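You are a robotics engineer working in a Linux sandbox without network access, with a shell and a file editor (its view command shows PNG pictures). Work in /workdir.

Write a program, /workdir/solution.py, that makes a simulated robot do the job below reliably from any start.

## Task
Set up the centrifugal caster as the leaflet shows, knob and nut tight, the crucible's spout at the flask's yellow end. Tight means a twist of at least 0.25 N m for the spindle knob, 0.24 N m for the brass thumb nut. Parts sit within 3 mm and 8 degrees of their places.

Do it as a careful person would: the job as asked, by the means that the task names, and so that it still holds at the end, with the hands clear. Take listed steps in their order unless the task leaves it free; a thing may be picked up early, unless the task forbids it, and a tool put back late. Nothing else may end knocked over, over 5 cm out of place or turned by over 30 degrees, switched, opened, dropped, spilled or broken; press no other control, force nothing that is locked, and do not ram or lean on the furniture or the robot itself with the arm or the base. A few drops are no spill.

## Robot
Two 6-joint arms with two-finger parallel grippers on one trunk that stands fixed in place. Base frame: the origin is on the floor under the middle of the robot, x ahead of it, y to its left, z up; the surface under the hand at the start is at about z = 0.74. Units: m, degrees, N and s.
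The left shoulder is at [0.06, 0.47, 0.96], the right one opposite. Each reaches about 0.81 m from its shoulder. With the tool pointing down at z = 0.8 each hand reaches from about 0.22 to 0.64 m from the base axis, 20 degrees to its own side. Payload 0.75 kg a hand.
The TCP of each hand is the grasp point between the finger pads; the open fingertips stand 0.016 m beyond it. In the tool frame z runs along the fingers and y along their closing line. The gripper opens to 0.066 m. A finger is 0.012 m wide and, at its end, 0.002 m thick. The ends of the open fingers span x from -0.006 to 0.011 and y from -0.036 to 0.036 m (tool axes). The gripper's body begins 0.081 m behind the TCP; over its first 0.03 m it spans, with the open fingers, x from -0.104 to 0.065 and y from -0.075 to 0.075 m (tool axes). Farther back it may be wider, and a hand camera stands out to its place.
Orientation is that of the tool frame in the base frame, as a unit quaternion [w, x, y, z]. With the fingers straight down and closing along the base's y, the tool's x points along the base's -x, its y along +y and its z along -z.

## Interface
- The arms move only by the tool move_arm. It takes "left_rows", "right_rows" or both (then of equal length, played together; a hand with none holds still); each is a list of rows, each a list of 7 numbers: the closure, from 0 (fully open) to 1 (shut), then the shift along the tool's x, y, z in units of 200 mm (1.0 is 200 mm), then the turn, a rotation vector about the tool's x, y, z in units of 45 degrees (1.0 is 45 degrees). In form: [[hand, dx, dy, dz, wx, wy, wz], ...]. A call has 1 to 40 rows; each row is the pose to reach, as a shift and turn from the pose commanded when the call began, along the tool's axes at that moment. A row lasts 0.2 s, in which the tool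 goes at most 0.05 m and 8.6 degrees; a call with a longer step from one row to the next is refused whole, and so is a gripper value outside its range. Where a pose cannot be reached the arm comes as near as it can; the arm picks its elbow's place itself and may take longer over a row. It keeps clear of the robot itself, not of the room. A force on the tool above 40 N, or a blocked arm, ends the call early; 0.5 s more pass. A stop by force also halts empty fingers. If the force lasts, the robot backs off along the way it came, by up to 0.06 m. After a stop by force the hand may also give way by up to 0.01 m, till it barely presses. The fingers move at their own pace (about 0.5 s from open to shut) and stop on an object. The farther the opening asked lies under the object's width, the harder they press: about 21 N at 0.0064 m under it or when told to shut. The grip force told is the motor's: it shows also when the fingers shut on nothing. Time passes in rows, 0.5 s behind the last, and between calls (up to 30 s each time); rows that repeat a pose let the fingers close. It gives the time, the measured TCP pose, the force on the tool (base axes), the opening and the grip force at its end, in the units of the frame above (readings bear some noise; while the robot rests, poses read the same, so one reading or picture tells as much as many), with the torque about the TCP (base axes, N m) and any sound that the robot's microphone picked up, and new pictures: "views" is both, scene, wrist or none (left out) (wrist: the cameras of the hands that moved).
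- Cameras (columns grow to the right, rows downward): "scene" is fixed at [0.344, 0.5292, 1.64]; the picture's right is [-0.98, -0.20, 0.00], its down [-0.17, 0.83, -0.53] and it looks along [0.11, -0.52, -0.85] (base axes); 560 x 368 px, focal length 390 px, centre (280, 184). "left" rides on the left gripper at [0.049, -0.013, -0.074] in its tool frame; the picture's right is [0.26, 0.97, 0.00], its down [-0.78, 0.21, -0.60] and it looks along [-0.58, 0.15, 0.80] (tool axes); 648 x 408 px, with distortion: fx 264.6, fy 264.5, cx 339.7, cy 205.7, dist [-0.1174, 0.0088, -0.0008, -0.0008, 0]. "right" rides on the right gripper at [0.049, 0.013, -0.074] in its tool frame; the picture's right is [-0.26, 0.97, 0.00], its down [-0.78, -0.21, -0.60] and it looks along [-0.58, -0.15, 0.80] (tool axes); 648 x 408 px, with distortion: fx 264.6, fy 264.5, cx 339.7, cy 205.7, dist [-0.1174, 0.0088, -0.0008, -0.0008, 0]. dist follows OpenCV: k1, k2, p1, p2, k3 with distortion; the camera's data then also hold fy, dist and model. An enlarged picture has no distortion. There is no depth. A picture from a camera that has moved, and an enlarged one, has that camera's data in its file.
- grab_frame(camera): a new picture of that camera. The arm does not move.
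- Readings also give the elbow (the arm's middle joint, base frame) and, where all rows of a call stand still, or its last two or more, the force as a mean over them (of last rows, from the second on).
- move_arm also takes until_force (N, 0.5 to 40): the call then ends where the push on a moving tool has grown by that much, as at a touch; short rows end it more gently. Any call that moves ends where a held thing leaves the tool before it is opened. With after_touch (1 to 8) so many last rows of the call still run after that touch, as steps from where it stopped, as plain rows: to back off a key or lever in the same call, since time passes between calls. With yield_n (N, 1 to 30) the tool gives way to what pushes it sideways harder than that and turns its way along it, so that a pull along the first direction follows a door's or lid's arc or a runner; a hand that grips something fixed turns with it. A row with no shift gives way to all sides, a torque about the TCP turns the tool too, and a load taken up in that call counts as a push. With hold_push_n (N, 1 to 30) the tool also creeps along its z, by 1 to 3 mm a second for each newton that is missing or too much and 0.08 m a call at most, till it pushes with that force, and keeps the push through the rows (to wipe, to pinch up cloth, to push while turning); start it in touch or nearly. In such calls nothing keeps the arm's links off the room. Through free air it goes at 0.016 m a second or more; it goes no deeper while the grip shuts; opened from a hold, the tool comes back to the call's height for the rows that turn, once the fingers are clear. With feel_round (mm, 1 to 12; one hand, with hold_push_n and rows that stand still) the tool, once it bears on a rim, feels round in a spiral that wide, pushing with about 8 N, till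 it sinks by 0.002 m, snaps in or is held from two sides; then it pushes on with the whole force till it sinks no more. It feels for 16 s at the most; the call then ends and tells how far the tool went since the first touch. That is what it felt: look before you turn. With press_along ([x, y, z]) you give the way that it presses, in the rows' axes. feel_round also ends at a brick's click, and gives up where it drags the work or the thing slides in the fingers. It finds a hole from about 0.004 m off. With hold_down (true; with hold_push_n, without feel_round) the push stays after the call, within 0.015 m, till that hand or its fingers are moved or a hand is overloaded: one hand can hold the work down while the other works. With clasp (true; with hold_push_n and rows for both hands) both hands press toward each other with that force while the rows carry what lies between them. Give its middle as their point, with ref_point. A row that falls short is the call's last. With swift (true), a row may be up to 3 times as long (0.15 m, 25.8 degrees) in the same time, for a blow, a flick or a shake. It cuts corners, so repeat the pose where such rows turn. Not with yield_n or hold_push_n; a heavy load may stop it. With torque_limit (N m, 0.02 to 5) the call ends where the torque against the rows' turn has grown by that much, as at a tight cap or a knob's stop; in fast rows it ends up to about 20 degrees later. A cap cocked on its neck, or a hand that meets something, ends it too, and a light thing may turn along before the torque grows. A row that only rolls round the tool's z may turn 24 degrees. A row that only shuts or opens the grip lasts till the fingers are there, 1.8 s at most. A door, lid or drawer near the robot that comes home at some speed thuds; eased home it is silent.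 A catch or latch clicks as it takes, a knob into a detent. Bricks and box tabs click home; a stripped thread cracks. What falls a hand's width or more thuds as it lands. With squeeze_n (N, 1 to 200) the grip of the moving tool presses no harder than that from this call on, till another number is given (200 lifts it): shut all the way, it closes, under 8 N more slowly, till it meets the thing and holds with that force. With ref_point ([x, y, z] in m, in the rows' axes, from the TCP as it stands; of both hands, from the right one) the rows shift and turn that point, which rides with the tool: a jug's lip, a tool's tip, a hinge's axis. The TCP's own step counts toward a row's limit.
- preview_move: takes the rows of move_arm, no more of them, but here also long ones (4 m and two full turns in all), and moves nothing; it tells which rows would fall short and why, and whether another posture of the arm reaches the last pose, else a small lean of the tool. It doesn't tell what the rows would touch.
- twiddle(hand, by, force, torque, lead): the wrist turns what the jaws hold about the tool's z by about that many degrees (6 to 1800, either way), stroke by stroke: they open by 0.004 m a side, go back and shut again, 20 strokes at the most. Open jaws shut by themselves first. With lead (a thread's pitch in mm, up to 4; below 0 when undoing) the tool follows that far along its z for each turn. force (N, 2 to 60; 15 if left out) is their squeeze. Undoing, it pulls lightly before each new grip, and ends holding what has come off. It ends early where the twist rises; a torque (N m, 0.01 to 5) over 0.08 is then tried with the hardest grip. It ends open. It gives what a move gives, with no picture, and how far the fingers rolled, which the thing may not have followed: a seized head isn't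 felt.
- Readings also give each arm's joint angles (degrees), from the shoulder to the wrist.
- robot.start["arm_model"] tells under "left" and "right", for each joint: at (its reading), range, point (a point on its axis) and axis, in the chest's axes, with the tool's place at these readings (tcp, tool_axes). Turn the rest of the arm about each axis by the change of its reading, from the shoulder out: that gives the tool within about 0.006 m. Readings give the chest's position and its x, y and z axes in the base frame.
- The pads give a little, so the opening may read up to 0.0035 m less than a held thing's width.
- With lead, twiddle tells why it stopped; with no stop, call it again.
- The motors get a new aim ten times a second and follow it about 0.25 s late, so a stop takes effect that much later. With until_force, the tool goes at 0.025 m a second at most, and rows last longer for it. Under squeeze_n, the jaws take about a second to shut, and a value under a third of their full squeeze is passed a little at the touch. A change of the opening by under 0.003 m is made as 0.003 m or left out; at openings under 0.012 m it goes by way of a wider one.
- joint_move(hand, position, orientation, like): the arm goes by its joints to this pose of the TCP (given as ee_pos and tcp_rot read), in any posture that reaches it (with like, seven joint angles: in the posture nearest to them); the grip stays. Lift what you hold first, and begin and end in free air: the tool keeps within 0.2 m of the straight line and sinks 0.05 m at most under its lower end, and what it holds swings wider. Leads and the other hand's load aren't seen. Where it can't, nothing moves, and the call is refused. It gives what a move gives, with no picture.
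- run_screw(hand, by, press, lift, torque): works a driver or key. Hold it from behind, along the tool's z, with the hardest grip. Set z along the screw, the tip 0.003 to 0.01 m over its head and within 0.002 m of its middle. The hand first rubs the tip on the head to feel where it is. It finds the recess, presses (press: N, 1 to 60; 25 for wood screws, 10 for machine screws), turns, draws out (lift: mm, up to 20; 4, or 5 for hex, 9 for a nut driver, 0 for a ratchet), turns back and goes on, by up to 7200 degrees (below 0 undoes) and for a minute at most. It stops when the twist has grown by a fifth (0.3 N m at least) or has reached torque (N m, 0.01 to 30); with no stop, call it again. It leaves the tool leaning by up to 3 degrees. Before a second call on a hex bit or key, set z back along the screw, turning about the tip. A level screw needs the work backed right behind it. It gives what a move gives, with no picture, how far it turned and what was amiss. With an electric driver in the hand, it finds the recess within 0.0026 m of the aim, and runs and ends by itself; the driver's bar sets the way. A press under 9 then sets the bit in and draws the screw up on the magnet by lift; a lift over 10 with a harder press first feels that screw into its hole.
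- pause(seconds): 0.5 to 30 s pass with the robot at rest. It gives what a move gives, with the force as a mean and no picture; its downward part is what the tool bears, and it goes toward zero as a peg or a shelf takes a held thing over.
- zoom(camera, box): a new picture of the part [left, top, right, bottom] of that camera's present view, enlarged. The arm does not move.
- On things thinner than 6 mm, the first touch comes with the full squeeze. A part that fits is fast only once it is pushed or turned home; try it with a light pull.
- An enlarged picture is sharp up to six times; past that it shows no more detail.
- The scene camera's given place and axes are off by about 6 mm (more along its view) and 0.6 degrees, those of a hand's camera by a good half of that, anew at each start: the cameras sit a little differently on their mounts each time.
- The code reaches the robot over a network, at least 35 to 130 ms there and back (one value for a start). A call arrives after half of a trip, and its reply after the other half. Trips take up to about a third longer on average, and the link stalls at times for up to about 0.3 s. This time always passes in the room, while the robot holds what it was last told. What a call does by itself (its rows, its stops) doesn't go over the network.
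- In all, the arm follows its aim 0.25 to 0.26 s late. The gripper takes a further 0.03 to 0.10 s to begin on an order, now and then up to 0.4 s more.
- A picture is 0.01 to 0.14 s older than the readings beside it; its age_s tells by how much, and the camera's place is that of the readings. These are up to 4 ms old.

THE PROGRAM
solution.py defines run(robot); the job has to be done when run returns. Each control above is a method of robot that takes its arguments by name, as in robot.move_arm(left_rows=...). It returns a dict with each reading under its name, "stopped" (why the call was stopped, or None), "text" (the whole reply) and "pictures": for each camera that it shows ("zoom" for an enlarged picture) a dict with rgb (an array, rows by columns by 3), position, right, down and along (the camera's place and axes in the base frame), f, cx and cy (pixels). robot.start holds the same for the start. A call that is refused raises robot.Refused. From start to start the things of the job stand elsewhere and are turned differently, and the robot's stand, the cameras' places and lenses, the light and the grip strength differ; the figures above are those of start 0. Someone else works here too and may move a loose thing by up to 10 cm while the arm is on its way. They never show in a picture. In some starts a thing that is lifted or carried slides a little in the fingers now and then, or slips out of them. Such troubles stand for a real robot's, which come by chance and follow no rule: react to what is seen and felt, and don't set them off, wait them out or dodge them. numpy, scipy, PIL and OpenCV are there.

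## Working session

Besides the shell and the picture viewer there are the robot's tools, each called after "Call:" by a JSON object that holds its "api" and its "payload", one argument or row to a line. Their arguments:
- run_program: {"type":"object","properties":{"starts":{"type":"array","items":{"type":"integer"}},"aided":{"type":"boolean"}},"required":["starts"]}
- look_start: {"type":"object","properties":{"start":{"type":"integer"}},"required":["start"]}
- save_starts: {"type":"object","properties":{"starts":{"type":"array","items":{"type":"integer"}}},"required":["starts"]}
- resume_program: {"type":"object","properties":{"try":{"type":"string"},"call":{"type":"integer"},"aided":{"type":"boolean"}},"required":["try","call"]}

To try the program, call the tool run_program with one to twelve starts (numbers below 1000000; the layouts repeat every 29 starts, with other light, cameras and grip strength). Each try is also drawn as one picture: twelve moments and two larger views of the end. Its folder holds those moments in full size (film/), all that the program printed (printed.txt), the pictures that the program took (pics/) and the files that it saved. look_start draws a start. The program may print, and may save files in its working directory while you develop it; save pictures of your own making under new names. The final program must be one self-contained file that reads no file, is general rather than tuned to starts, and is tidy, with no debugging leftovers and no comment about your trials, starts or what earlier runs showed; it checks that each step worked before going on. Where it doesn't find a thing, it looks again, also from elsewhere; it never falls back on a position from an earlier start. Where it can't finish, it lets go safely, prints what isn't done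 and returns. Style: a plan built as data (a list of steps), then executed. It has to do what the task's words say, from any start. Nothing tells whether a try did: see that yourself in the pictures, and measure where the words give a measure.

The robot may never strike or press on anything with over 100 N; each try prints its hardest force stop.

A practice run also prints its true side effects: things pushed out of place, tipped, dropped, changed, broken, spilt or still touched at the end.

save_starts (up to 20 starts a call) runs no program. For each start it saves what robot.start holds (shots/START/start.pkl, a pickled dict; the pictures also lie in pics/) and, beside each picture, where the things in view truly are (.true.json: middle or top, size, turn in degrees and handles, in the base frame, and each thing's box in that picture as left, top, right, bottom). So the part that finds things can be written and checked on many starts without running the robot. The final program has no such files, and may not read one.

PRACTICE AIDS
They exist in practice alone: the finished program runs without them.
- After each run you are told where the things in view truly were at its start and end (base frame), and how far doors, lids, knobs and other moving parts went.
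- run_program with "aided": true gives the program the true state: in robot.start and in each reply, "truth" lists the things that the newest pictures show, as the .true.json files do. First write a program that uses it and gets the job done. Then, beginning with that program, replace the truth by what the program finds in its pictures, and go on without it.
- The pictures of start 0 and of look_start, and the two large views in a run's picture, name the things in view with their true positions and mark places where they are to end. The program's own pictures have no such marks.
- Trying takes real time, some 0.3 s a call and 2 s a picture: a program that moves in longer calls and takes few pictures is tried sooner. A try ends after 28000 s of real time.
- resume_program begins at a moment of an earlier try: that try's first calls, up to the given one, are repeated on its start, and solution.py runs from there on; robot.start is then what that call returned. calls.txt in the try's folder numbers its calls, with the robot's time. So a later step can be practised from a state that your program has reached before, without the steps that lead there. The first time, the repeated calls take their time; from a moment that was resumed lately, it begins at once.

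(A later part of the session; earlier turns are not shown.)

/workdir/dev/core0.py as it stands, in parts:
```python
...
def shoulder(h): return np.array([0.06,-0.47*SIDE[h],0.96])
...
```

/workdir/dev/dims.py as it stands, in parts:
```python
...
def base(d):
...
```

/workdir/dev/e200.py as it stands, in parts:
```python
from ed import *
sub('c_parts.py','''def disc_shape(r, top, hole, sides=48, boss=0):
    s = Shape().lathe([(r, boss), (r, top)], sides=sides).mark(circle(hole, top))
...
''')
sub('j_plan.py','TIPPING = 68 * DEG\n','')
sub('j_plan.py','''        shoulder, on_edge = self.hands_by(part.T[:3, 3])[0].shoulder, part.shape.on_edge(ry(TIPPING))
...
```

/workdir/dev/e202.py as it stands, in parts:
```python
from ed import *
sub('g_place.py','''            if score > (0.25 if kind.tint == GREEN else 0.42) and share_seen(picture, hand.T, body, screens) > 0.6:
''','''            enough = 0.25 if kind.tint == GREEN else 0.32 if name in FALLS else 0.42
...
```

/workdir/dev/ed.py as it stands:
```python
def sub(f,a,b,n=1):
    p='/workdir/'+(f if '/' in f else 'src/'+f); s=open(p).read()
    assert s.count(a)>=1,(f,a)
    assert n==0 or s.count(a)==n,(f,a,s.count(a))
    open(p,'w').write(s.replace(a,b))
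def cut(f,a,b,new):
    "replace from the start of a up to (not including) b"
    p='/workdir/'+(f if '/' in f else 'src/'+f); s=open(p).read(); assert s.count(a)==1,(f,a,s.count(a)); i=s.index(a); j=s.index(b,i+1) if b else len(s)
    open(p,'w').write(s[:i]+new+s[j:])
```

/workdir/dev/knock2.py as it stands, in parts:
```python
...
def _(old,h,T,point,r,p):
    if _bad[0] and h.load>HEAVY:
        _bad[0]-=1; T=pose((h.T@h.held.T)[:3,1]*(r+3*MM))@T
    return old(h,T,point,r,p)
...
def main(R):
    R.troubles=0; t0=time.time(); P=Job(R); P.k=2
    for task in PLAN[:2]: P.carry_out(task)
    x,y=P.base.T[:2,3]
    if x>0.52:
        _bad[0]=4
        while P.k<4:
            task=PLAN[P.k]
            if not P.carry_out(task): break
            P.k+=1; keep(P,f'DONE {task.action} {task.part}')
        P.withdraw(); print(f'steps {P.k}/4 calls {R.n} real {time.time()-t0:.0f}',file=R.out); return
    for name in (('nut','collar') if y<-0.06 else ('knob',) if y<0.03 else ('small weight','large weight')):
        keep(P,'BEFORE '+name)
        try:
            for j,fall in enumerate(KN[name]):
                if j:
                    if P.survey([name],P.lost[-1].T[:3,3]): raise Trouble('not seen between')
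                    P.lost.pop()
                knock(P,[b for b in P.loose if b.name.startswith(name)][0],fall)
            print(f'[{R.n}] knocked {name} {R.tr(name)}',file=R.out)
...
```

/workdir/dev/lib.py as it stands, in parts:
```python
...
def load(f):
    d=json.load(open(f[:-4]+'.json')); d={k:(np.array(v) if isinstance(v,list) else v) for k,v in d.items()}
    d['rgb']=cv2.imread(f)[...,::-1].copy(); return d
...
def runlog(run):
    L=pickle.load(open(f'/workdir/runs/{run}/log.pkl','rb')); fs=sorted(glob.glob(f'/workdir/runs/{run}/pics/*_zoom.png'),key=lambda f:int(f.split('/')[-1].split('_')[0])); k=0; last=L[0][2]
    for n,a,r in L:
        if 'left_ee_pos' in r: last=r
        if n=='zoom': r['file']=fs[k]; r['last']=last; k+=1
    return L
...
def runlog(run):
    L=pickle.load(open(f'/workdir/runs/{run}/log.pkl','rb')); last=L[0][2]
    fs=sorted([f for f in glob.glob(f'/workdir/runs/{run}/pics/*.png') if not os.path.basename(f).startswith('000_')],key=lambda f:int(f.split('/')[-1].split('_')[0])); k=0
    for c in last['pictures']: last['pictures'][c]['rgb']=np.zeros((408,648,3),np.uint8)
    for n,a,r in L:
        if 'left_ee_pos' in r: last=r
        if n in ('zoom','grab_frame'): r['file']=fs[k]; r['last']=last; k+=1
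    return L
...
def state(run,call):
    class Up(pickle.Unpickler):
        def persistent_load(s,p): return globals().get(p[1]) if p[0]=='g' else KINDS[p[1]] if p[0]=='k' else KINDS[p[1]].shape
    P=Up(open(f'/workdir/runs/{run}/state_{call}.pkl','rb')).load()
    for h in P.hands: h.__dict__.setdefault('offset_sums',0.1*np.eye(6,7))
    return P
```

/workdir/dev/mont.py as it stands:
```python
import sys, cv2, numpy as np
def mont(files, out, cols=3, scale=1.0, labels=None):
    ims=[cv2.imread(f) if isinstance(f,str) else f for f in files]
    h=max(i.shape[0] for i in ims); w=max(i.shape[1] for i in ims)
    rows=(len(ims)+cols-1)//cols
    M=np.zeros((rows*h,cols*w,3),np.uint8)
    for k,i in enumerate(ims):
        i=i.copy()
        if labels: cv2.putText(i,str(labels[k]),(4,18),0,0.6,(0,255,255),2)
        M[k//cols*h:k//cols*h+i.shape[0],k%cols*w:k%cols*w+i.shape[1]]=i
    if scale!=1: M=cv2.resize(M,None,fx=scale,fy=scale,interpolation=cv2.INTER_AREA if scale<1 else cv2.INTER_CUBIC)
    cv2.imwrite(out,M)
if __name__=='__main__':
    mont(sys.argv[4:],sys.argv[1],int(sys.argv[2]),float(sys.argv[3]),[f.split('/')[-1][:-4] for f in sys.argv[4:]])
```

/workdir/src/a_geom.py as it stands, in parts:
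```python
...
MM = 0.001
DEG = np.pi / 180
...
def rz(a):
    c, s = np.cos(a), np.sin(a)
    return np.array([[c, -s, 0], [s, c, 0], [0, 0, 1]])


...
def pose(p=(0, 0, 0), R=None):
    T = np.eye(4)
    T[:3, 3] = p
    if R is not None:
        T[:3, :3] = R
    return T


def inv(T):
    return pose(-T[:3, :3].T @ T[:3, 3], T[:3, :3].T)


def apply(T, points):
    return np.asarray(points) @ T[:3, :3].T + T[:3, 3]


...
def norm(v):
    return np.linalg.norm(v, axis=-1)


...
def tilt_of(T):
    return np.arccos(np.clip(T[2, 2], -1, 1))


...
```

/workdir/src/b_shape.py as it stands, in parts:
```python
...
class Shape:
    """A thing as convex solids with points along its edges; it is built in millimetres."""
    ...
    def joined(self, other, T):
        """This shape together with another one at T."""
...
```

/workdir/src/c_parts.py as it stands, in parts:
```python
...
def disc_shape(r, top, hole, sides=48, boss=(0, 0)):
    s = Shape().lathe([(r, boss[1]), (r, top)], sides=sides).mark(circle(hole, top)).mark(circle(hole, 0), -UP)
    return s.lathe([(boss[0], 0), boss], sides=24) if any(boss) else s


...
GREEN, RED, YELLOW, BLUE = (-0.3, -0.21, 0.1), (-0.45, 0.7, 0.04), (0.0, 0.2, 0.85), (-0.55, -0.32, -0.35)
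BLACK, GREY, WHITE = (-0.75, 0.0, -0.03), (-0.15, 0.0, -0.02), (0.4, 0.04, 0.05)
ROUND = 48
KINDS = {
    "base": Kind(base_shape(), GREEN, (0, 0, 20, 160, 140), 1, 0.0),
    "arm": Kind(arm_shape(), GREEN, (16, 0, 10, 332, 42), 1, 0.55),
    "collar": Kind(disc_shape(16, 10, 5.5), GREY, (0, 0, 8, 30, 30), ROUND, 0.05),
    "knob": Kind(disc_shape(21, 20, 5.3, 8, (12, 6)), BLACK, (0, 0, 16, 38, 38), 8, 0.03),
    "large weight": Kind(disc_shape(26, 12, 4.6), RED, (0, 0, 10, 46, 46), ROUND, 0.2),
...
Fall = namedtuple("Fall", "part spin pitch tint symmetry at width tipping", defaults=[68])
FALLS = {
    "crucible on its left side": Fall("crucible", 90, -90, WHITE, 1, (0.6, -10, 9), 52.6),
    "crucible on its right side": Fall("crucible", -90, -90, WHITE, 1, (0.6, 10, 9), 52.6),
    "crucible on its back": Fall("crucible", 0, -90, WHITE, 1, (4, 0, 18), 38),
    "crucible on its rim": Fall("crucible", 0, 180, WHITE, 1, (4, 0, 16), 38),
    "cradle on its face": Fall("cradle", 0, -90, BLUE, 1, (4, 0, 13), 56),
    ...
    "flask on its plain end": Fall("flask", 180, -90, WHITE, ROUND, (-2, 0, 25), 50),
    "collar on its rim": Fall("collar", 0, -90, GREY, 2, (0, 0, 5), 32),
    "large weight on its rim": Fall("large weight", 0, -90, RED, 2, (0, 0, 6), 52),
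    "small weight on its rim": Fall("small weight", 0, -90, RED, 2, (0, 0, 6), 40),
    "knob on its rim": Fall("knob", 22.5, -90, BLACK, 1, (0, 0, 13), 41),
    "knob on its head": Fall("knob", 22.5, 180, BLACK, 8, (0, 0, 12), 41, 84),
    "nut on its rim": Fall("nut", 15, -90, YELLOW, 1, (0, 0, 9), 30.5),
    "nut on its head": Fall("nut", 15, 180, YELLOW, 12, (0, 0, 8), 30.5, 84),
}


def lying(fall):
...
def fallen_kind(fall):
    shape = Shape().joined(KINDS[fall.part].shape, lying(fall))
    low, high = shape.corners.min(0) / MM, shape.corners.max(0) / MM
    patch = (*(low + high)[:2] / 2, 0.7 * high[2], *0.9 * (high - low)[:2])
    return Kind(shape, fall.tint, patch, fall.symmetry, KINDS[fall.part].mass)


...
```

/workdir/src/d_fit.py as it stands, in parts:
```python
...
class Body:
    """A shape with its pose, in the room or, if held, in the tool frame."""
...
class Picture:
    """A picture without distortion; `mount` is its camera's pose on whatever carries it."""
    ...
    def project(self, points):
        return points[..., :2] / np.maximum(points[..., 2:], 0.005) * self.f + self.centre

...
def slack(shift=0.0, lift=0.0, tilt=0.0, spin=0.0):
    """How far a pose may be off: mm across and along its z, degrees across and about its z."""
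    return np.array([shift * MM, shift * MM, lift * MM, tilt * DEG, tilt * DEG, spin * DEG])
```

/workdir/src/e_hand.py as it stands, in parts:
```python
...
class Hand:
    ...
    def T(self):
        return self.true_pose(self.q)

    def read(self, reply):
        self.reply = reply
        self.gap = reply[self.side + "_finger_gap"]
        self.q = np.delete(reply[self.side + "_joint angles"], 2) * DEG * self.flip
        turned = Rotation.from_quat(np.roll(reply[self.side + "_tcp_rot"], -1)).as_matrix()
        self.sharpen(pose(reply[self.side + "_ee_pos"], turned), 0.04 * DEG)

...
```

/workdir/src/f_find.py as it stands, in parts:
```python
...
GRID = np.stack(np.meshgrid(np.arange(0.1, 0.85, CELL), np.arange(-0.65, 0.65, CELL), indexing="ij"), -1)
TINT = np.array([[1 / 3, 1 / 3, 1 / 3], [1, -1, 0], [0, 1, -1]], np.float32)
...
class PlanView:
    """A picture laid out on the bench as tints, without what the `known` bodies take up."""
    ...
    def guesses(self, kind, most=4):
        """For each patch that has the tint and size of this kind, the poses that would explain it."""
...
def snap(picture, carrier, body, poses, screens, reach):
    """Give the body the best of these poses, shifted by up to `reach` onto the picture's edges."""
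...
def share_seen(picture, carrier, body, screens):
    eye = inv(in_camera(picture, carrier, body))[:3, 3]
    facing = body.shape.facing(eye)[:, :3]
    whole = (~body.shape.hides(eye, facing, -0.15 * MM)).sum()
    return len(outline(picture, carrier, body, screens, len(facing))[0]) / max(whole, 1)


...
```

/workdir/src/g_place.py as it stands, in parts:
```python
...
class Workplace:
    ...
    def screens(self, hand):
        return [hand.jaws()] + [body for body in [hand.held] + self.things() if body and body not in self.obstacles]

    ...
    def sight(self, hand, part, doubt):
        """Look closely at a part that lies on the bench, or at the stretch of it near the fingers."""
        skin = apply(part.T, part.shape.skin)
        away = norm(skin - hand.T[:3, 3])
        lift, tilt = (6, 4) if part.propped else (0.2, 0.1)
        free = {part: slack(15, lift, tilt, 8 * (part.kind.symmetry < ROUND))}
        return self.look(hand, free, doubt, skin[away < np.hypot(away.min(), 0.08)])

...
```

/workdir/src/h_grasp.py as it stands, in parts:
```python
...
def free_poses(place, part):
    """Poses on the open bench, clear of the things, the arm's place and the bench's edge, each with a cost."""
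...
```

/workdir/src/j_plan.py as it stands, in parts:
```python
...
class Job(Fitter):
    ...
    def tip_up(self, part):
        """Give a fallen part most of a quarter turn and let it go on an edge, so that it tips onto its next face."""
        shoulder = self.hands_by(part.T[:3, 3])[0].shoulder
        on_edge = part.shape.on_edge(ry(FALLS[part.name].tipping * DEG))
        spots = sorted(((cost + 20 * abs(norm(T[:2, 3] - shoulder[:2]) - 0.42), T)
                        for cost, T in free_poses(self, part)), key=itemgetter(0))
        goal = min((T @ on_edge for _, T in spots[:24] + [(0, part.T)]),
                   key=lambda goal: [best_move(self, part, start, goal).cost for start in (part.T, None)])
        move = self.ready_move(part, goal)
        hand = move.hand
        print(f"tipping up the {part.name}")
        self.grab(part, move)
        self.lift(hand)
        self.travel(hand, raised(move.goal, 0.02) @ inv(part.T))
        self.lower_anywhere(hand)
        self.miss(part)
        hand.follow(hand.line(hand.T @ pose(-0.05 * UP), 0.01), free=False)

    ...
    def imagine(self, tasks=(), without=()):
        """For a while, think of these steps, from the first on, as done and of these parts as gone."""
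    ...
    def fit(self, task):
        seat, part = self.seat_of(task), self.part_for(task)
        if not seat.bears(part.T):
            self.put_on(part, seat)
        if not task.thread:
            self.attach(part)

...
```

View /workdir/dev/b.png

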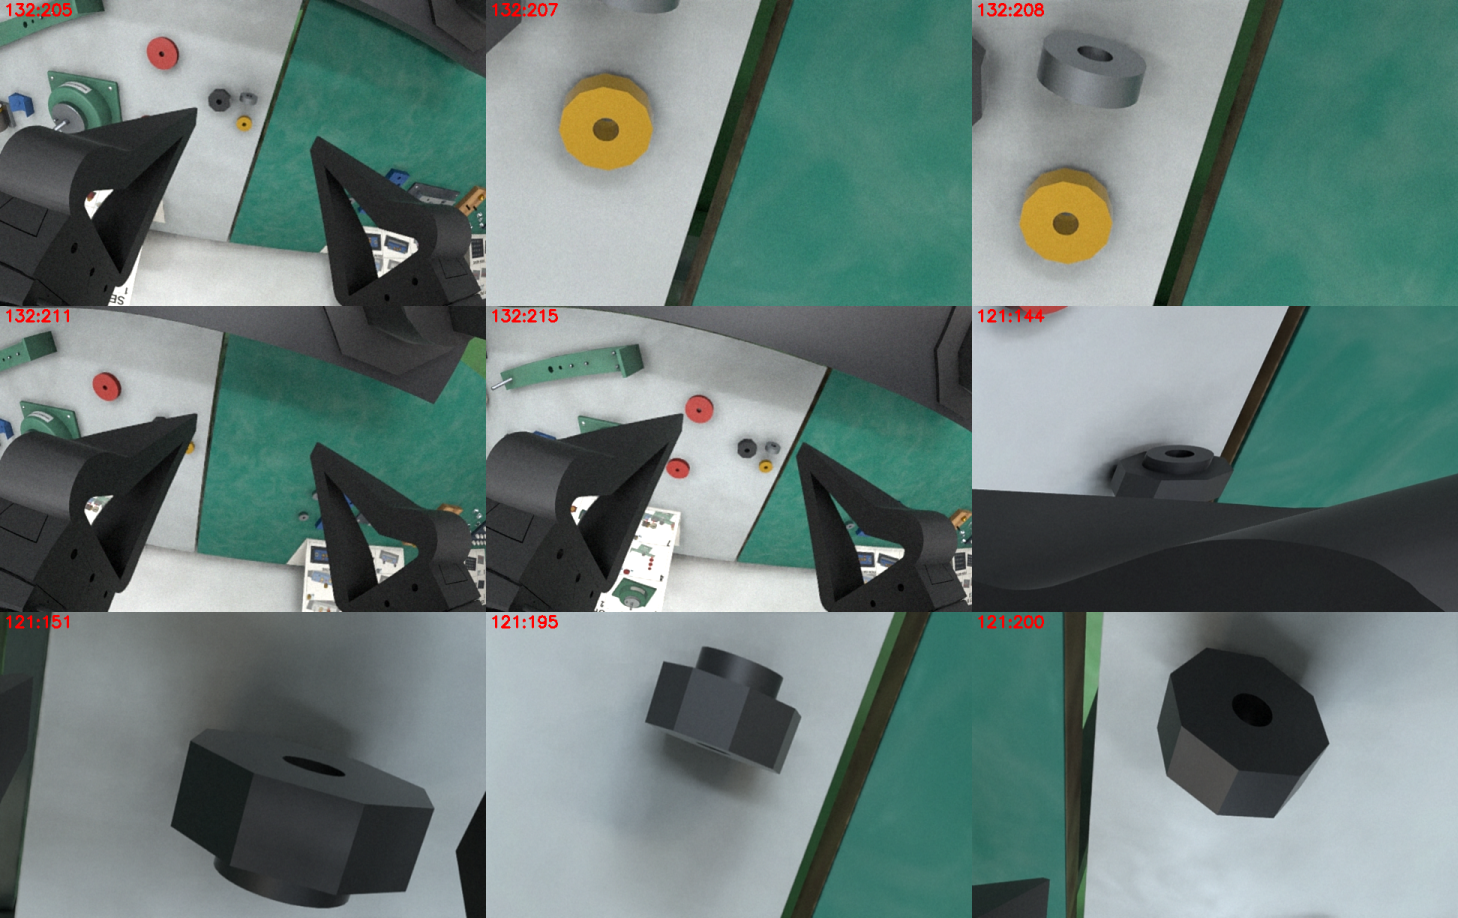

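View /workdir/dev/a.png

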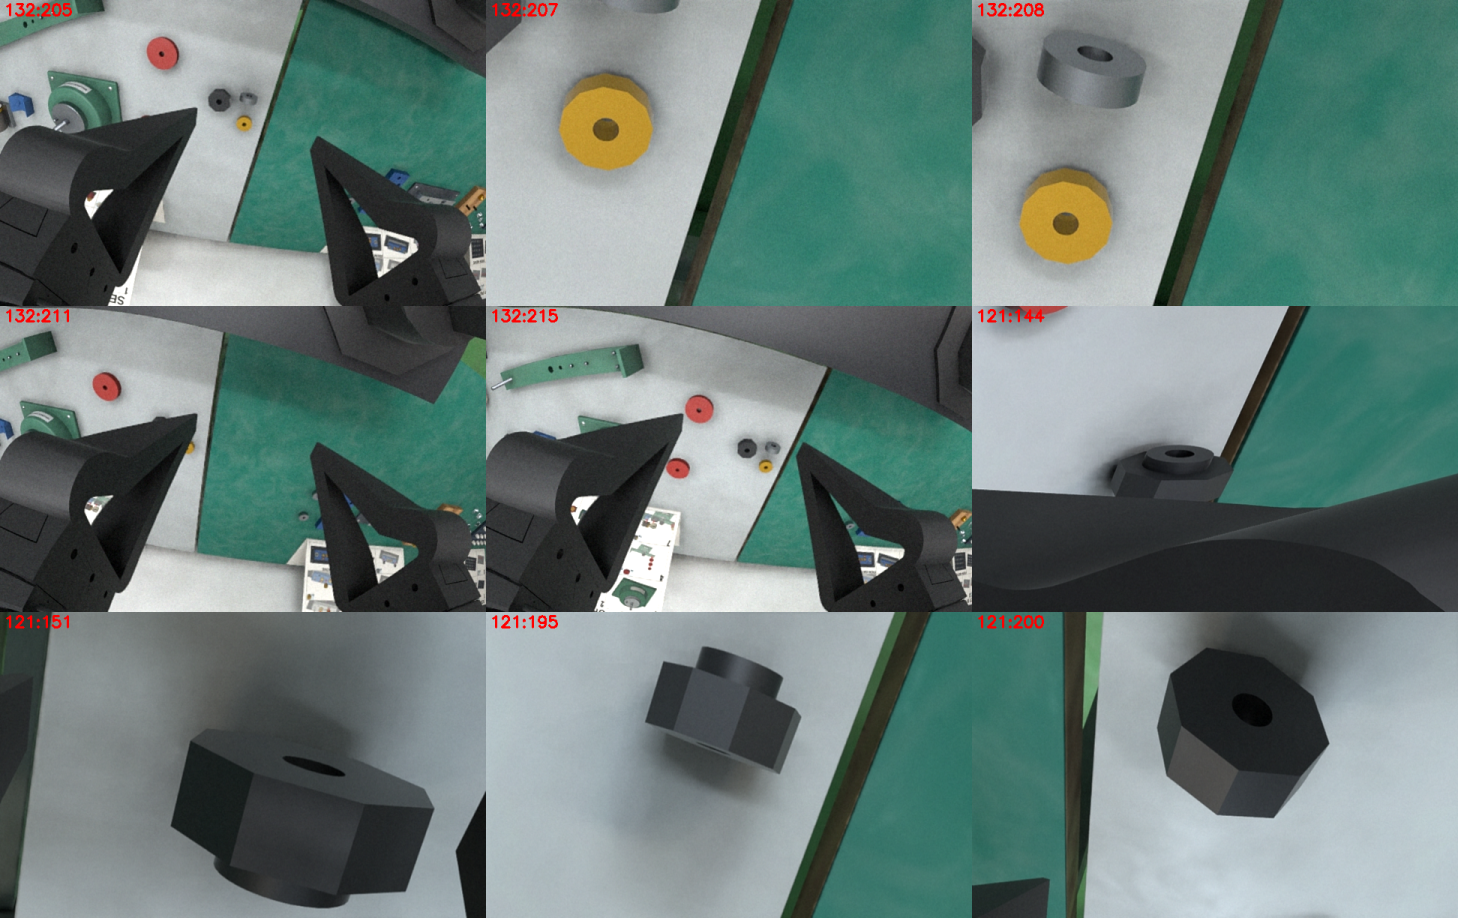

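```bash
cd /workdir/dev; cat > t103.py <<'E'
from lib import *
L=runlog('051_start121'); P=state('051_start121',200); h=P.hands[0]
ims=[]
for c in (195,200,240,246):
    r=L[c][2]; h.read(r['last']); pic=Picture(load(r['file']),h.mount); out=[]
    for rb in (10,11,12):
      for spin in (0,7.5,15,22.5,30,37.5):
        KINDS['knob']=KINDS['knob']._replace(shape=disc_shape(21,20,5.3,8,(rb,6)))
        k=fallen_kind(Fall('knob',spin,-90,BLACK,1,(0,0,13),41)); KINDS['x']=k
        b=Body('x',pose((.4518,.3345,.74),rz(178*DEG))); snap(pic,h.T,b,[b.T],[],0.012)
        for reach in (14,7,4): fit([pic],h.T,slack(),{b:slack(8,8,0.1,4)},[],reach)
        out.append((round(b.support,2),rb,spin,round(b.T[2,3]*1e3),round(tilt_of(b.T)/DEG,1)))
    print(c,[tuple(map(float,o)) for o in sorted(out)[::-1][:5]])
L=runlog('051_start132'); P=state('051_start132',201); h=P.hands[0]
for a in [k for k in range(202,262) if L[k][0]=='grab_frame' and L[k][1]['camera']=='left']:
    h.read(L[a][2]['last']); pic=Picture(load(L[a][2]['file']),h.mount); screens=P.screens(h); n='collar on its rim'
    view=PlanView(pic,h.T,screens); kind=KINDS[n]; out=[]
    view.seen &= (abs(GRID - P.base.T[:2, 3] + (0.1, 0)) < (0.38, 0.45)).all(-1)
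    for poses in view.guesses(kind,8):
        b=Body(n,poses[0]); s=snap(pic,h.T,b,poses,screens,0.01)
        out.append(f"{(b.T[:2,3]*1e3).round()} s{s:.2f} sh{share_seen(pic,h.T,b,screens):.1f}")
    b=Body(n,pose((.363,.227,.74))); sh=share_seen(pic,h.T,b,screens); s=snap(pic,h.T,b,[b.T],screens,0.01)
    print(a,f'true s{s:.2f} sh{sh:.2f}',out)
E
python3 t103.py
```

```text
195 [(0.86, 12.0, 0.0, 743.0, 0.3), (0.81, 11.0, 0.0, 744.0, 0.3), (0.8, 12.0, 7.5, 742.0, 0.2), (0.8, 10.0, 0.0, 745.0, 0.2), (0.78, 11.0, 37.5, 746.0, 0.1)]
200 [(0.74, 12.0, 37.5, 739.0, 0.5), (0.74, 11.0, 37.5, 739.0, 0.5), (0.74, 10.0, 37.5, 739.0, 0.5), (0.72, 12.0, 0.0, 739.0, 0.4), (0.72, 11.0, 0.0, 739.0, 0.4)]
240 [(0.85, 12.0, 0.0, 742.0, 0.3), (0.81, 11.0, 0.0, 744.0, 0.3), (0.79, 10.0, 0.0, 745.0, 0.2), (0.78, 12.0, 37.5, 744.0, 0.2), (0.78, 12.0, 7.5, 742.0, 0.2)]
246 [(0.74, 12.0, 37.5, 739.0, 0.5), (0.74, 11.0, 37.5, 739.0, 0.5), (0.74, 10.0, 37.5, 739.0, 0.5), (0.71, 12.0, 0.0, 739.0, 0.4), (0.71, 11.0, 0.0, 739.0, 0.4)]
205 true s0.50 sh1.00 ['[420. 272.] s0.50 sh1.0', '[348. 269.] s0.45 sh1.0', '[ 474. -231.] s0.09 sh1.0', '[380. 269.] s0.47 sh1.0', '[280. -56.] s0.57 sh0.6', '[387. -89.] s0.34 sh1.0', '[696.  69.] s0.14 sh0.8', '[446. -11.] s0.16 sh0.8']
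211 true s-1.00 sh0.00 ['[206. 268.] s0.48 sh1.0', '[284. 275.] s0.49 sh1.0', '[379. -70.] s0.27 sh1.0', '[278. -47.] s0.44 sh0.4', '[415.  14.] s0.13 sh0.7', '[272. -23.] s0.32 sh1.0', '[230. -55.] s0.49 sh0.5', '[382. -99.] s0.25 sh1.0']
215 true s0.53 sh1.00 ['[195. 241.] s0.46 sh1.0', '[ 351. -320.] s0.34 sh0.6', '[ 317. -192.] s0.35 sh0.7', '[380. 159.] s0.41 sh1.0', '[275. -38.] s0.46 sh0.7', '[285. 241.] s0.15 sh1.0', '[ 337. -262.] s0.40 sh0.7', '[380. -88.] s0.22 sh0.6']
220 true s0.46 sh1.00 ['[391. 267.] s0.50 sh1.0', '[401. 189.] s0.30 sh1.0', '[419.   7.] s0.13 sh1.0', '[340. 277.] s0.50 sh1.0', '[502.  -0.] s0.17 sh1.0', '[434. 277.] s0.54 sh1.0', '[351.  76.] s0.38 sh1.0', '[453.   9.] s0.15 sh1.0']
225 true s0.45 sh1.00 ['[508. -10.] s0.19 sh1.0', '[405. 184.] s0.26 sh1.0', '[371. 271.] s0.50 sh1.0', '[409. 271.] s0.52 sh1.0', '[438. 272.] s0.53 sh1.0', '[435. 225.] s0.29 sh0.7', '[ 633. -186.] s0.23 sh0.2', '[445.  -7.] s0.14 sh1.0']
233 true s0.46 sh1.00 ['[416. 248.] s0.23 sh0.9', '[ 514. -309.] s0.16 sh0.8', '[377. 160.] s0.30 sh1.0', '[476.  70.] s0.47 sh0.9', '[350.  77.] s0.29 sh0.8', '[ 466. -228.] s0.08 sh1.0', '[621.  28.] s0.14 sh1.0', '[402. 165.] s0.39 sh1.0']
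239 true s0.40 sh0.51 ['[510. -14.] s0.25 sh1.0', '[407. 269.] s0.25 sh1.0', '[ 640. -304.] s0.26 sh0.9', '[ 636. -193.] s0.22 sh1.0', '[478. -14.] s0.21 sh1.0', '[ 639. -262.] s0.27 sh1.0', '[437. 234.] s0.29 sh0.8', '[439. 271.] s0.31 sh1.0']
242 true s0.50 sh1.00 ['[375. 157.] s0.25 sh1.0', '[195. 238.] s0.27 sh1.0', '[ 354. -323.] s0.33 sh0.9', '[389. 247.] s0.22 sh1.0', '[336.  41.] s0.42 sh1.0', '[296. -85.] s0.30 sh1.0', '[ 328. -224.] s0.32 sh0.7', '[ 384. -101.] s0.18 sh1.0']
254 true s-1.00 sh0.00 ['[633.  49.] s0.30 sh1.0', '[633.  16.] s0.26 sh1.0', '[504.  56.] s0.33 sh0.9', '[512.  -6.] s0.22 sh0.7', '[ 635. -128.] s0.41 sh0.9', '[533. -48.] s0.33 sh0.6', '[ 632. -103.] s0.38 sh1.0', '[533. -83.] s0.41 sh0.7']
259 true s-1.00 sh0.00 ['[405. 279.] s0.27 sh1.0', '[400. 191.] s0.33 sh1.0', '[443. 281.] s0.25 sh1.0', '[620.  61.] s0.28 sh0.4', '[617.   5.] s0.21 sh0.5', '[506.  12.] s0.10 sh0.6', '[474.  93.] s0.10 sh1.0', '[393. 239.] s0.30 sh1.0']
```

```bash
cd /workdir/dev; cat > t104.py <<'E'
from lib import *
L=runlog('051_start132'); P=state('051_start132',201); h=P.hands[0]
V=[]
for a in (205,215,220,225,233,242):
    h.read(L[a][2]['last']); pic=Picture(load(L[a][2]['file']),h.mount); screens=P.screens(h); n='collar on its rim'
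    view=PlanView(pic,h.T,screens)
    view.seen &= (abs(GRID - P.base.T[:2, 3] + (0.1, 0)) < (0.38, 0.45)).all(-1); V.append(view)
    uv=pic.project(apply(inv(h.T@h.mount),np.array([[.363,.227,.756]])))[0].astype(int); print(a,(pic.tone[uv[1]-4:uv[1]+5:2,uv[0]-6:uv[0]+7:3]@TINT.T-view.bench)[...,0].round(1).tolist())
for g in (-0.15,-0.3,-0.45,-0.6):
  for l in (9,16,22,28):
    k=KINDS[n]._replace(tint=(g,0,-0.02),patch=(0,0,20,l,29)); out=[]
    for view in V:
        out.append(next((i for i,p in enumerate(view.guesses(k,30)) if norm(p[0][:2,3]-(.363,.227))<0.012),-1))
    print(g,l,out)
E
python3 t104.py
```

```text
205 [[-0.6000000238418579, -0.800000011920929, -0.8999999761581421, -0.8999999761581421, -0.6000000238418579], [-0.5, -0.6000000238418579, -0.6000000238418579, -1.0, -0.6000000238418579], [-0.4000000059604645, -0.5, -0.5, -0.6000000238418579, -0.6000000238418579], [-0.4000000059604645, -0.30000001192092896, -0.30000001192092896, -0.4000000059604645, -0.6000000238418579], [-0.4000000059604645, -0.30000001192092896, -0.30000001192092896, -0.4000000059604645, -0.5]]
215 [[-0.6000000238418579, -0.699999988079071, -0.699999988079071, -0.6000000238418579, -0.4000000059604645], [-0.5, -0.699999988079071, -1.100000023841858, -0.8999999761581421, -0.6000000238418579], [-0.5, -0.5, -0.6000000238418579, -0.6000000238418579, -0.5], [-0.5, -0.4000000059604645, -0.5, -0.5, -0.5], [-0.4000000059604645, -0.30000001192092896, -0.30000001192092896, -0.4000000059604645, -0.5]]
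220 [[-0.4000000059604645, -0.10000000149011612, -0.4000000059604645, -0.4000000059604645, -0.6000000238418579], [-0.30000001192092896, -0.0, 0.10000000149011612, -0.20000000298023224, -0.4000000059604645], [-0.30000001192092896, -0.0, 0.10000000149011612, -0.20000000298023224, -0.5], [-0.30000001192092896, -0.0, 0.0, -0.20000000298023224, -0.5], [-0.30000001192092896, -0.0, -0.0, -0.20000000298023224, -0.5]]
225 [[-0.4000000059604645, 0.10000000149011612, 0.4000000059604645, 0.20000000298023224, -0.20000000298023224], [-0.4000000059604645, 0.10000000149011612, 0.4000000059604645, 0.20000000298023224, -0.30000001192092896], [-0.30000001192092896, 0.20000000298023224, 0.30000001192092896, 0.10000000149011612, -0.30000001192092896], [-0.30000001192092896, 0.30000001192092896, 0.30000001192092896, 0.0, -0.30000001192092896], [-0.20000000298023224, 0.30000001192092896, 0.30000001192092896, -0.10000000149011612, -0.30000001192092896]]
233 [[-0.6000000238418579, -0.5, -0.6000000238418579, -0.5, -0.4000000059604645], [-0.6000000238418579, -0.5, -0.30000001192092896, -0.30000001192092896, -0.6000000238418579], [-0.6000000238418579, -0.4000000059604645, -0.20000000298023224, 0.0, -0.20000000298023224], [-0.6000000238418579, -0.4000000059604645, -0.10000000149011612, -0.0, -0.30000001192092896], [-0.6000000238418579, -0.4000000059604645, -0.10000000149011612, -0.10000000149011612, -0.30000001192092896]]
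242 [[-0.6000000238418579, -0.6000000238418579, -0.6000000238418579, -0.699999988079071, -0.4000000059604645], [-0.699999988079071, -0.5, -0.6000000238418579, -0.8999999761581421, -0.6000000238418579], [-0.6000000238418579, -0.5, -0.30000001192092896, -0.4000000059604645, -0.4000000059604645], [-0.6000000238418579, -0.4000000059604645, -0.20000000298023224, -0.20000000298023224, -0.4000000059604645], [-0.5, -0.4000000059604645, -0.20000000298023224, -0.20000000298023224, -0.30000001192092896]]
-0.15 9 [-1, -1, -1, -1, -1, -1]
-0.15 16 [-1, -1, -1, -1, -1, -1]
-0.15 22 [-1, -1, -1, -1, -1, -1]
-0.15 28 [-1, -1, 3, 1, -1, -1]
-0.3 9 [-1, -1, 13, -1, -1, -1]
-0.3 16 [-1, 2, -1, 2, -1, -1]
-0.3 22 [-1, -1, 0, 1, -1, -1]
-0.3 28 [-1, -1, 0, 0, -1, -1]
-0.45 9 [-1, 4, 2, 1, -1, -1]
-0.45 16 [0, 4, 0, 1, -1, -1]
-0.45 22 [0, 3, 0, 1, -1, -1]
-0.45 28 [0, 2, 0, 1, -1, -1]
-0.6 9 [0, 2, 1, 1, -1, 0]
-0.6 16 [0, 1, 1, 1, -1, 0]
-0.6 22 [0, 0, 1, 1, -1, 1]
-0.6 28 [0, 0, 1, 1, 0, 1]
```

```bash
cd /workdir/dev; cat > e203.py <<'E'
from ed import *
sub('c_parts.py','''Fall("collar", 0, -90, GREY, 2,''','''Fall("collar", 0, -90, DARK, 2,''')
sub('c_parts.py','''BLACK, GREY, WHITE = (-0.75, 0.0, -0.03), (-0.15''','''BLACK, DARK, GREY, WHITE = (-0.75, 0.0, -0.03), (-0.6, 0.0, -0.02), (-0.15''')
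sub('c_parts.py','''    "knob on its rim": Fall("knob", 22.5, -90, BLACK, 1, (0, 0, 13), 41),
''','')
sub('c_parts.py','''    "nut on its rim": Fall("nut", 15, -90, YELLOW, 1, (0, 0, 9), 30.5),
''','')
sub('c_parts.py','''(0, 0, 8), 30.5, 84),
''','''(0, 0, 8), 30.5, 84),
    **{f"knob on its rim, rolled {a} degrees": Fall("knob", a, -90, BLACK, 1, (0, 0, 13), 41) for a in (0, 11, 22, 34)},
    **{f"nut on its rim, rolled {a} degrees": Fall("nut", a, -90, YELLOW, 1, (0, 0, 9), 30.5) for a in (0, 15)},
''')
sub('g_place.py','''        lift, tilt = (6, 4) if part.propped else (0.2, 0.1)
''','''        lift, tilt = (6, 4) if part.propped else (0.5, 4) if part.name in FALLS else (0.2, 0.1)
''')
sub('j_plan.py','''        spots = sorted(((cost + 20 * abs(norm(T[:2, 3] - shoulder[:2]) - 0.42), T)
                        for cost, T in free_poses(self, part)), key=itemgetter(0))
''','''        with self.imagine(without=[part]):
            spots = free_poses(self, Body(part.name, part.T, shape=Shape().joined(part.shape, on_edge)))
        spots.sort(key=lambda spot: spot[0] + 20 * abs(norm(spot[1][:2, 3] - shoulder[:2]) - 0.42))
''')
E
PYTHONPATH=. python3 e203.py
python3 - <<'E'
s=open('knock2.py').read()
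s=s.replace("T=pose((h.T@h.held.T)[:3,1]*(r+3*MM))@T","T=pose((h.T@h.held.T)[:3,1]*(r+8*MM))@T; p+=2*MM")
s=s.replace("_bad[0]=4","_bad[0]=6")
s=s.replace("(('nut','collar') if y<-0.06 else ('knob',) if y<0.03 else ('small weight','large weight'))","(('collar','knob') if y<-0.06 else ('knob','cradle') if y<0.03 else ('crucible','nut'))")
s=s.replace("KN={","KN={'cradle':[Fall('cradle',0,0,BLUE,2,(0,0,14),56,82)],'crucible':[Fall('crucible',90,0,WHITE,1,(0.6,14.5,17),52.6,82)],")
s=s.replace("t0>600","t0>420")
open('knock2.py','w').write(s)
E
cd ..; dev/mk.sh dev/full.py dev/knock2.py
```

```text
(no output)
```

Call:
{"api": "run_program", "payload": {
  "starts": [125,87,135,132,121,122],
  "aided": true
}}

```text
start 125: the program ran to its end; ended at 293 s after 174 calls; force stops 0; side effects: none; picture: runs/052_start125/film.png
truly, at the start (base frame, m): caster arm middle [0.385, -0.09, 0.773], turned -91.0 degrees; spindle collar middle [0.442, 0.2, 0.745], turned 88.0 degrees; large counterweight middle [0.334, 0.13, 0.746], turned -3.0 degrees; large counterweight middle [0.517, 0.161, 0.746], turned 109.0 degrees; small counterweight middle [0.657, 0.131, 0.746], turned -144.0 degrees; crucible carriage middle [0.673, -0.116, 0.748], turned 134.0 degrees; crucible middle [0.485, -0.287, 0.758], turned 111.0 degrees; flask cradle middle [0.375, -0.339, 0.752], turned -66.0 degrees; plaster flask middle [0.613, -0.287, 0.771], turned -56.0 degrees; spindle knob middle [0.488, 0.286, 0.75], turned -10.0 degrees; brass thumb nut middle [0.402, 0.252, 0.747], turned -104.0 degrees; pink wax ring middle [0.4, -0.465, 0.765], turned 0.0 degrees
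truly, at the end (base frame, m): caster arm middle [0.555, -0.011, 0.835], turned -90.0 degrees; spindle collar middle [0.442, 0.2, 0.745], turned 88.0 degrees; large counterweight middle [0.334, 0.13, 0.746], turned -3.0 degrees; large counterweight middle [0.551, 0.219, 0.746], turned 103.0 degrees; small counterweight middle [0.592, 0.291, 0.746], turned 161.0 degrees; crucible carriage middle [0.477, -0.158, 0.748], turned 90.0 degrees; crucible middle [0.485, -0.287, 0.758], turned 111.0 degrees; flask cradle middle [0.375, -0.339, 0.752], turned -66.0 degrees; plaster flask middle [0.613, -0.287, 0.771], turned -56.0 degrees; spindle knob middle [0.488, 0.286, 0.75], turned -10.0 degrees; brass thumb nut middle [0.402, 0.252, 0.747], turned -104.0 degrees; pink wax ring middle [0.4, -0.465, 0.765], turned 0.0 degrees; green wax ring middle [0.4, -0.515, 0.764], turned 0.0 degrees; pink wax ring middle [0.45, -0.465, 0.765], turned 0.0 degrees; blue wax ring middle [0.45, -0.515, 0.764], turned 0.0 degrees; pink wax ring middle [0.5, -0.465, 0.765], turned 0.0 degrees
[113] fit arm: the arm is not where it was
steps 4/4 calls 174 real 405

start 87: the program ran to its end; ended at 230 s after 131 calls; force stops 0; side effects: none; picture: runs/052_start87/film.png
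truly, at the start (base frame, m): caster arm middle [0.359, 0.116, 0.773], turned -87.0 degrees; spindle collar middle [0.604, 0.298, 0.745], turned -92.0 degrees; large counterweight middle [0.46, 0.178, 0.746], turned 74.0 degrees; large counterweight middle [0.675, 0.251, 0.746], turned 68.0 degrees; small counterweight middle [0.518, 0.269, 0.746], turned 152.0 degrees; crucible carriage middle [0.37, -0.235, 0.748], turned 160.0 degrees; crucible middle [0.459, -0.217, 0.758], turned 124.0 degrees; flask cradle middle [0.518, -0.312, 0.752], turned 103.0 degrees; plaster flask middle [0.684, -0.201, 0.771], turned -126.0 degrees; spindle knob middle [0.515, 0.348, 0.75], turned 70.0 degrees; brass thumb nut middle [0.446, 0.288, 0.747], turned -137.0 degrees; pink wax ring middle [0.4, -0.415, 0.765], turned 0.0 degrees; green wax ring middle [0.4, -0.465, 0.764], turned 0.0 degrees; flask rest middle [0.685, -0.2, 0.746], turned -126.0 degrees; green wax ring middle [0.55, -0.415, 0.764], turned 0.0 degrees
truly, at the end (base frame, m): caster arm middle [0.555, 0.039, 0.835], turned -90.0 degrees; spindle collar middle [0.604, 0.298, 0.745], turned -92.0 degrees; large counterweight middle [0.46, 0.178, 0.746], turned 74.0 degrees; large counterweight middle [0.675, 0.251, 0.746], turned 68.0 degrees; small counterweight middle [0.518, 0.269, 0.746], turned 152.0 degrees; crucible carriage middle [0.37, -0.235, 0.748], turned 160.0 degrees; crucible middle [0.459, -0.217, 0.758], turned 124.0 degrees; flask cradle middle [0.518, -0.312, 0.752], turned 103.0 degrees; plaster flask middle [0.684, -0.201, 0.771], turned -126.0 degrees; spindle knob middle [0.515, 0.348, 0.75], turned 70.0 degrees; brass thumb nut middle [0.446, 0.288, 0.747], turned -137.0 degrees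; pink wax ring middle [0.4, -0.415, 0.765], turned 0.0 degrees; green wax ring middle [0.4, -0.465, 0.764], turned 0.0 degrees; pink wax ring middle [0.4, -0.515, 0.765], turned 0.0 degrees; pink wax ring middle [0.45, -0.415, 0.765], turned 0.0 degrees; blue wax ring middle [0.45, -0.465, 0.764], turned 0.0 degrees
[80] fit arm: row 22 steps farther than a row can; nothing moved
steps 4/4 calls 130 real 326

start 135: the program ran to its end; ended at 318 s after 189 calls; force stops 0; side effects: none; picture: runs/052_start135/film.png
truly, at the start (base frame, m): caster arm middle [0.408, 0.019, 0.773], turned -81.0 degrees; spindle collar middle [0.484, 0.253, 0.745], turned 133.0 degrees; large counterweight middle [0.384, 0.24, 0.746], turned -146.0 degrees; large counterweight middle [0.512, 0.169, 0.746], turned 156.0 degrees; small counterweight middle [0.647, 0.158, 0.746], turned 137.0 degrees; crucible carriage middle [0.508, -0.121, 0.748], turned -113.0 degrees; crucible middle [0.452, -0.308, 0.758], turned 177.0 degrees; flask cradle middle [0.652, -0.296, 0.752], turned 170.0 degrees; plaster flask middle [0.529, -0.223, 0.771], turned -78.0 degrees; spindle knob middle [0.613, 0.281, 0.75], turned -91.0 degrees; brass thumb nut middle [0.46, 0.32, 0.747], turned -85.0 degrees; flask rest middle [0.529, -0.222, 0.746], turned -78.0 degrees; pink wax ring middle [0.45, -0.465, 0.765], turned 0.0 degrees
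truly, at the end (base frame, m): caster arm middle [0.605, -0.011, 0.835], turned -91.0 degrees; spindle collar middle [0.484, 0.253, 0.745], turned 133.0 degrees; large counterweight middle [0.384, 0.24, 0.746], turned -146.0 degrees; large counterweight middle [0.512, 0.169, 0.746], turned 156.0 degrees; small counterweight middle [0.656, 0.216, 0.746], turned 124.0 degrees; crucible carriage middle [0.434, -0.233, 0.748], turned 180.0 degrees; crucible middle [0.452, -0.308, 0.758], turned 177.0 degrees; flask cradle middle [0.652, -0.296, 0.752], turned 170.0 degrees; plaster flask middle [0.522, -0.234, 0.771], turned -80.0 degrees; spindle knob middle [0.613, 0.281, 0.75], turned -91.0 degrees; brass thumb nut middle [0.46, 0.32, 0.747], turned -85.0 degrees; pink wax ring middle [0.45, -0.465, 0.765], turned 0.0 degrees; green wax ring middle [0.45, -0.515, 0.764], turned 0.0 degrees; pink wax ring middle [0.45, -0.565, 0.765], turned 0.0 degrees; pink wax ring middle [0.5, -0.465, 0.765], turned 0.0 degrees; blue wax ring middle [0.5, -0.515, 0.764], turned 0.0 degrees
[108] fit arm: the arm has swung too far in the fingers
steps 4/4 calls 189 real 439

start 132: the program ran to its end; ended at 286 s after 170 calls; force stops 0; side effects: none; picture: runs/052_start132/film.png
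truly, at the start (base frame, m): caster arm middle [0.29, -0.199, 0.773], turned 105.0 degrees; spindle collar middle [0.531, 0.119, 0.745], turned -87.0 degrees; large counterweight middle [0.316, 0.074, 0.746], turned -69.0 degrees; large counterweight middle [0.471, 0.045, 0.746], turned -53.0 degrees; small counterweight middle [0.587, -0.056, 0.746], turned 130.0 degrees; crucible carriage middle [0.255, -0.436, 0.748], turned -4.0 degrees; crucible middle [0.381, -0.468, 0.758], turned 6.0 degrees; flask cradle middle [0.475, -0.282, 0.752], turned -7.0 degrees; plaster flask middle [0.518, -0.384, 0.771], turned -93.0 degrees; spindle knob middle [0.328, 0.163, 0.75], turned -147.0 degrees; brass thumb nut middle [0.241, 0.168, 0.747], turned -4.0 degrees; flask rest middle [0.518, -0.383, 0.746], turned -93.0 degrees; pink wax ring middle [0.4, -0.565, 0.765], turned 0.0 degrees; pink wax ring middle [0.35, -0.565, 0.765], turned 0.0 degrees; green wax ring middle [0.45, -0.565, 0.764], turned 0.0 degrees; pink wax ring middle [0.3, -0.565, 0.765], turned 0.0 degrees
truly, at the end (base frame, m): caster arm middle [0.29, -0.199, 0.773], turned 105.0 degrees; spindle collar middle [0.41, 0.23, 0.745], turned -164.0 degrees; large counterweight middle [0.316, 0.074, 0.746], turned -69.0 degrees; large counterweight middle [0.444, 0.095, 0.746], turned -58.0 degrees; small counterweight middle [0.587, -0.056, 0.746], turned 130.0 degrees; crucible carriage middle [0.255, -0.436, 0.748], turned -4.0 degrees; crucible middle [0.381, -0.468, 0.758], turned 6.0 degrees; flask cradle middle [0.475, -0.282, 0.752], turned -7.0 degrees; plaster flask middle [0.518, -0.384, 0.771], turned -93.0 degrees; spindle knob middle [0.366, 0.151, 0.75], turned -150.0 degrees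; brass thumb nut middle [0.241, 0.168, 0.747], turned -4.0 degrees; pink wax ring middle [0.3, -0.565, 0.765], turned 0.0 degrees; pink wax ring middle [0.35, -0.565, 0.765], turned 0.0 degrees; pink wax ring middle [0.4, -0.565, 0.765], turned 0.0 degrees; green wax ring middle [0.3, -0.615, 0.764], turned 0.0 degrees; blue wax ring middle [0.35, -0.615, 0.764], turned 0.0 degrees
[68] knocked collar [[0.397, 0.227, 0.755] y90.0 t90 z[0.736, 0.775]]
[74] tip collar on its rim
[102] upright collar true [[0.41, 0.23, 0.745] y-164.0 t0 z[0.74, 0.75]]
[134] knock knob failed: ('knob on its rim, rolled 34 degrees', 'knock knob 202 90')
[134] tip knob on its rim, rolled 34 degrees
[170] upright knob true [[0.366, 0.151, 0.75] y-150.0 t0 z[0.74, 0.76]]
calls 170 real 390

start 121: the program ran to its end; ended at 270 s after 183 calls; force stops 0; side effects: none; picture: runs/052_start121/film.png
truly, at the start (base frame, m): caster arm middle [0.251, 0.035, 0.773], turned -90.0 degrees; spindle collar middle [0.306, 0.031, 0.745], turned 171.0 degrees; large counterweight middle [0.575, 0.109, 0.746], turned -151.0 degrees; large counterweight middle [0.368, 0.175, 0.746], turned -145.0 degrees; small counterweight middle [0.335, 0.255, 0.746], turned 27.0 degrees; crucible carriage middle [0.312, -0.291, 0.748], turned 105.0 degrees; crucible middle [0.343, -0.185, 0.758], turned -149.0 degrees; flask cradle middle [0.579, -0.086, 0.752], turned -56.0 degrees; plaster flask middle [0.48, -0.307, 0.771], turned -52.0 degrees; spindle knob middle [0.466, 0.292, 0.75], turned -169.0 degrees; brass thumb nut middle [0.253, 0.283, 0.747], turned 53.0 degrees; flask rest middle [0.479, -0.307, 0.746], turned -52.0 degrees; pink wax ring middle [0.35, -0.465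, 0.765], turned 0.0 degrees; pink wax ring middle [0.3, -0.465, 0.765], turned 0.0 degrees; pink wax ring middle [0.4, -0.465, 0.765], turned 0.0 degrees; green wax ring middle [0.45, -0.465, 0.764], turned 0.0 degrees
truly, at the end (base frame, m): caster arm middle [0.251, 0.035, 0.773], turned -90.0 degrees; spindle collar middle [0.306, 0.031, 0.745], turned 171.0 degrees; large counterweight middle [0.575, 0.109, 0.746], turned -151.0 degrees; large counterweight middle [0.368, 0.175, 0.746], turned -145.0 degrees; small counterweight middle [0.335, 0.255, 0.746], turned 27.0 degrees; crucible carriage middle [0.312, -0.291, 0.748], turned 105.0 degrees; crucible middle [0.343, -0.185, 0.758], turned -149.0 degrees; flask cradle middle [0.579, -0.086, 0.752], turned -56.0 degrees; plaster flask middle [0.48, -0.307, 0.771], turned -52.0 degrees; spindle knob middle [0.469, 0.302, 0.75], turned 27.0 degrees; brass thumb nut middle [0.253, 0.283, 0.747], turned 53.0 degrees; flask rest middle [0.479, -0.307, 0.746], turned -52.0 degrees; leaflet middle [0.762, -0.023, 0.873], turned -88.0 degrees; green wax ring middle [0.45, -0.465, 0.764], turned 0.0 degrees; green wax ring middle [0.5, -0.465, 0.764], turned 0.0 degrees; pink wax ring middle [0.4, -0.465, 0.765], turned 0.0 degrees
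[102] knocked knob [[0.453, 0.304, 0.75] y-150.0 t180 z[0.74, 0.76]]
[114] tip knob on its head
[147] tip knob on its rim, rolled 34 degrees
[175] upright knob true [[0.469, 0.302, 0.75] y27.0 t0 z[0.74, 0.76]]
[175] knock cradle failed: no grasp takes the knock cradle 0 0 to its place
[183] upright cradle true [[0.579, -0.086, 0.752] y-56.0 t0 z[0.74, 0.765]]
calls 183 real 386

start 122: the program ran to its end; ended at 444 s after 304 calls; force stops 0; side effects: none; picture: runs/052_start122/film.png
truly, at the start (base frame, m): caster arm middle [0.586, 0.163, 0.773], turned 105.0 degrees; spindle collar middle [0.383, 0.288, 0.745], turned -11.0 degrees; large counterweight middle [0.274, 0.334, 0.746], turned 65.0 degrees; large counterweight middle [0.532, 0.386, 0.746], turned 99.0 degrees; small counterweight middle [0.334, 0.108, 0.746], turned 14.0 degrees; crucible carriage middle [0.368, -0.093, 0.748], turned 131.0 degrees; crucible middle [0.35, -0.248, 0.758], turned 176.0 degrees; flask cradle middle [0.564, -0.137, 0.752], turned -9.0 degrees; plaster flask middle [0.457, -0.203, 0.771], turned -116.0 degrees; spindle knob middle [0.413, 0.375, 0.75], turned -168.0 degrees; brass thumb nut middle [0.444, 0.302, 0.747], turned 14.0 degrees; flask rest middle [0.457, -0.202, 0.746], turned -116.0 degrees; pink wax ring middle [0.35, -0.415, 0.765], turned 0.0 degrees; pink wax ring middle [0.3, -0.415, 0.765], turned 0.0 degrees; pink wax ring middle [0.4, -0.415, 0.765], turned 0.0 degrees; green wax ring middle [0.45, -0.415, 0.764], turned 0.0 degrees
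truly, at the end (base frame, m): caster arm middle [0.586, 0.163, 0.773], turned 105.0 degrees; spindle collar middle [0.344, 0.372, 0.745], turned -16.0 degrees; large counterweight middle [0.274, 0.334, 0.746], turned 65.0 degrees; large counterweight middle [0.532, 0.386, 0.746], turned 99.0 degrees; small counterweight middle [0.334, 0.108, 0.746], turned 14.0 degrees; crucible carriage middle [0.368, -0.093, 0.748], turned 131.0 degrees; crucible middle [0.355, -0.177, 0.758], turned -75.0 degrees; flask cradle middle [0.564, -0.137, 0.752], turned -9.0 degrees; plaster flask middle [0.457, -0.203, 0.771], turned -116.0 degrees; spindle knob middle [0.413, 0.375, 0.75], turned -168.0 degrees; brass thumb nut middle [0.368, 0.238, 0.747], turned 86.0 degrees; pink wax ring middle [0.3, -0.415, 0.765], turned 0.0 degrees; green wax ring middle [0.3, -0.465, 0.764], turned 0.0 degrees; pink wax ring middle [0.35, -0.415, 0.765], turned 0.0 degrees; blue wax ring middle [0.35, -0.465, 0.764], turned 0.0 degrees; pink wax ring middle [0.3, -0.515, 0.765], turned 0.0 degrees
[61] knocked crucible [[0.331, -0.185, 0.759] y-66.0 t90 z[0.74, 0.778]]
[71] tip crucible on its right side
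[102] upright crucible true [[0.355, -0.177, 0.758] y-75.0 t0 z[0.74, 0.776]]
[224] knocked nut [[0.351, 0.189, 0.747] y-45.0 t180 z[0.74, 0.754]]
[237] tip nut on its head
[277] tip nut on its rim, rolled 0 degrees
[304] upright nut true [[0.368, 0.238, 0.747] y86.0 t0 z[0.74, 0.754]]
calls 304 real 669
```

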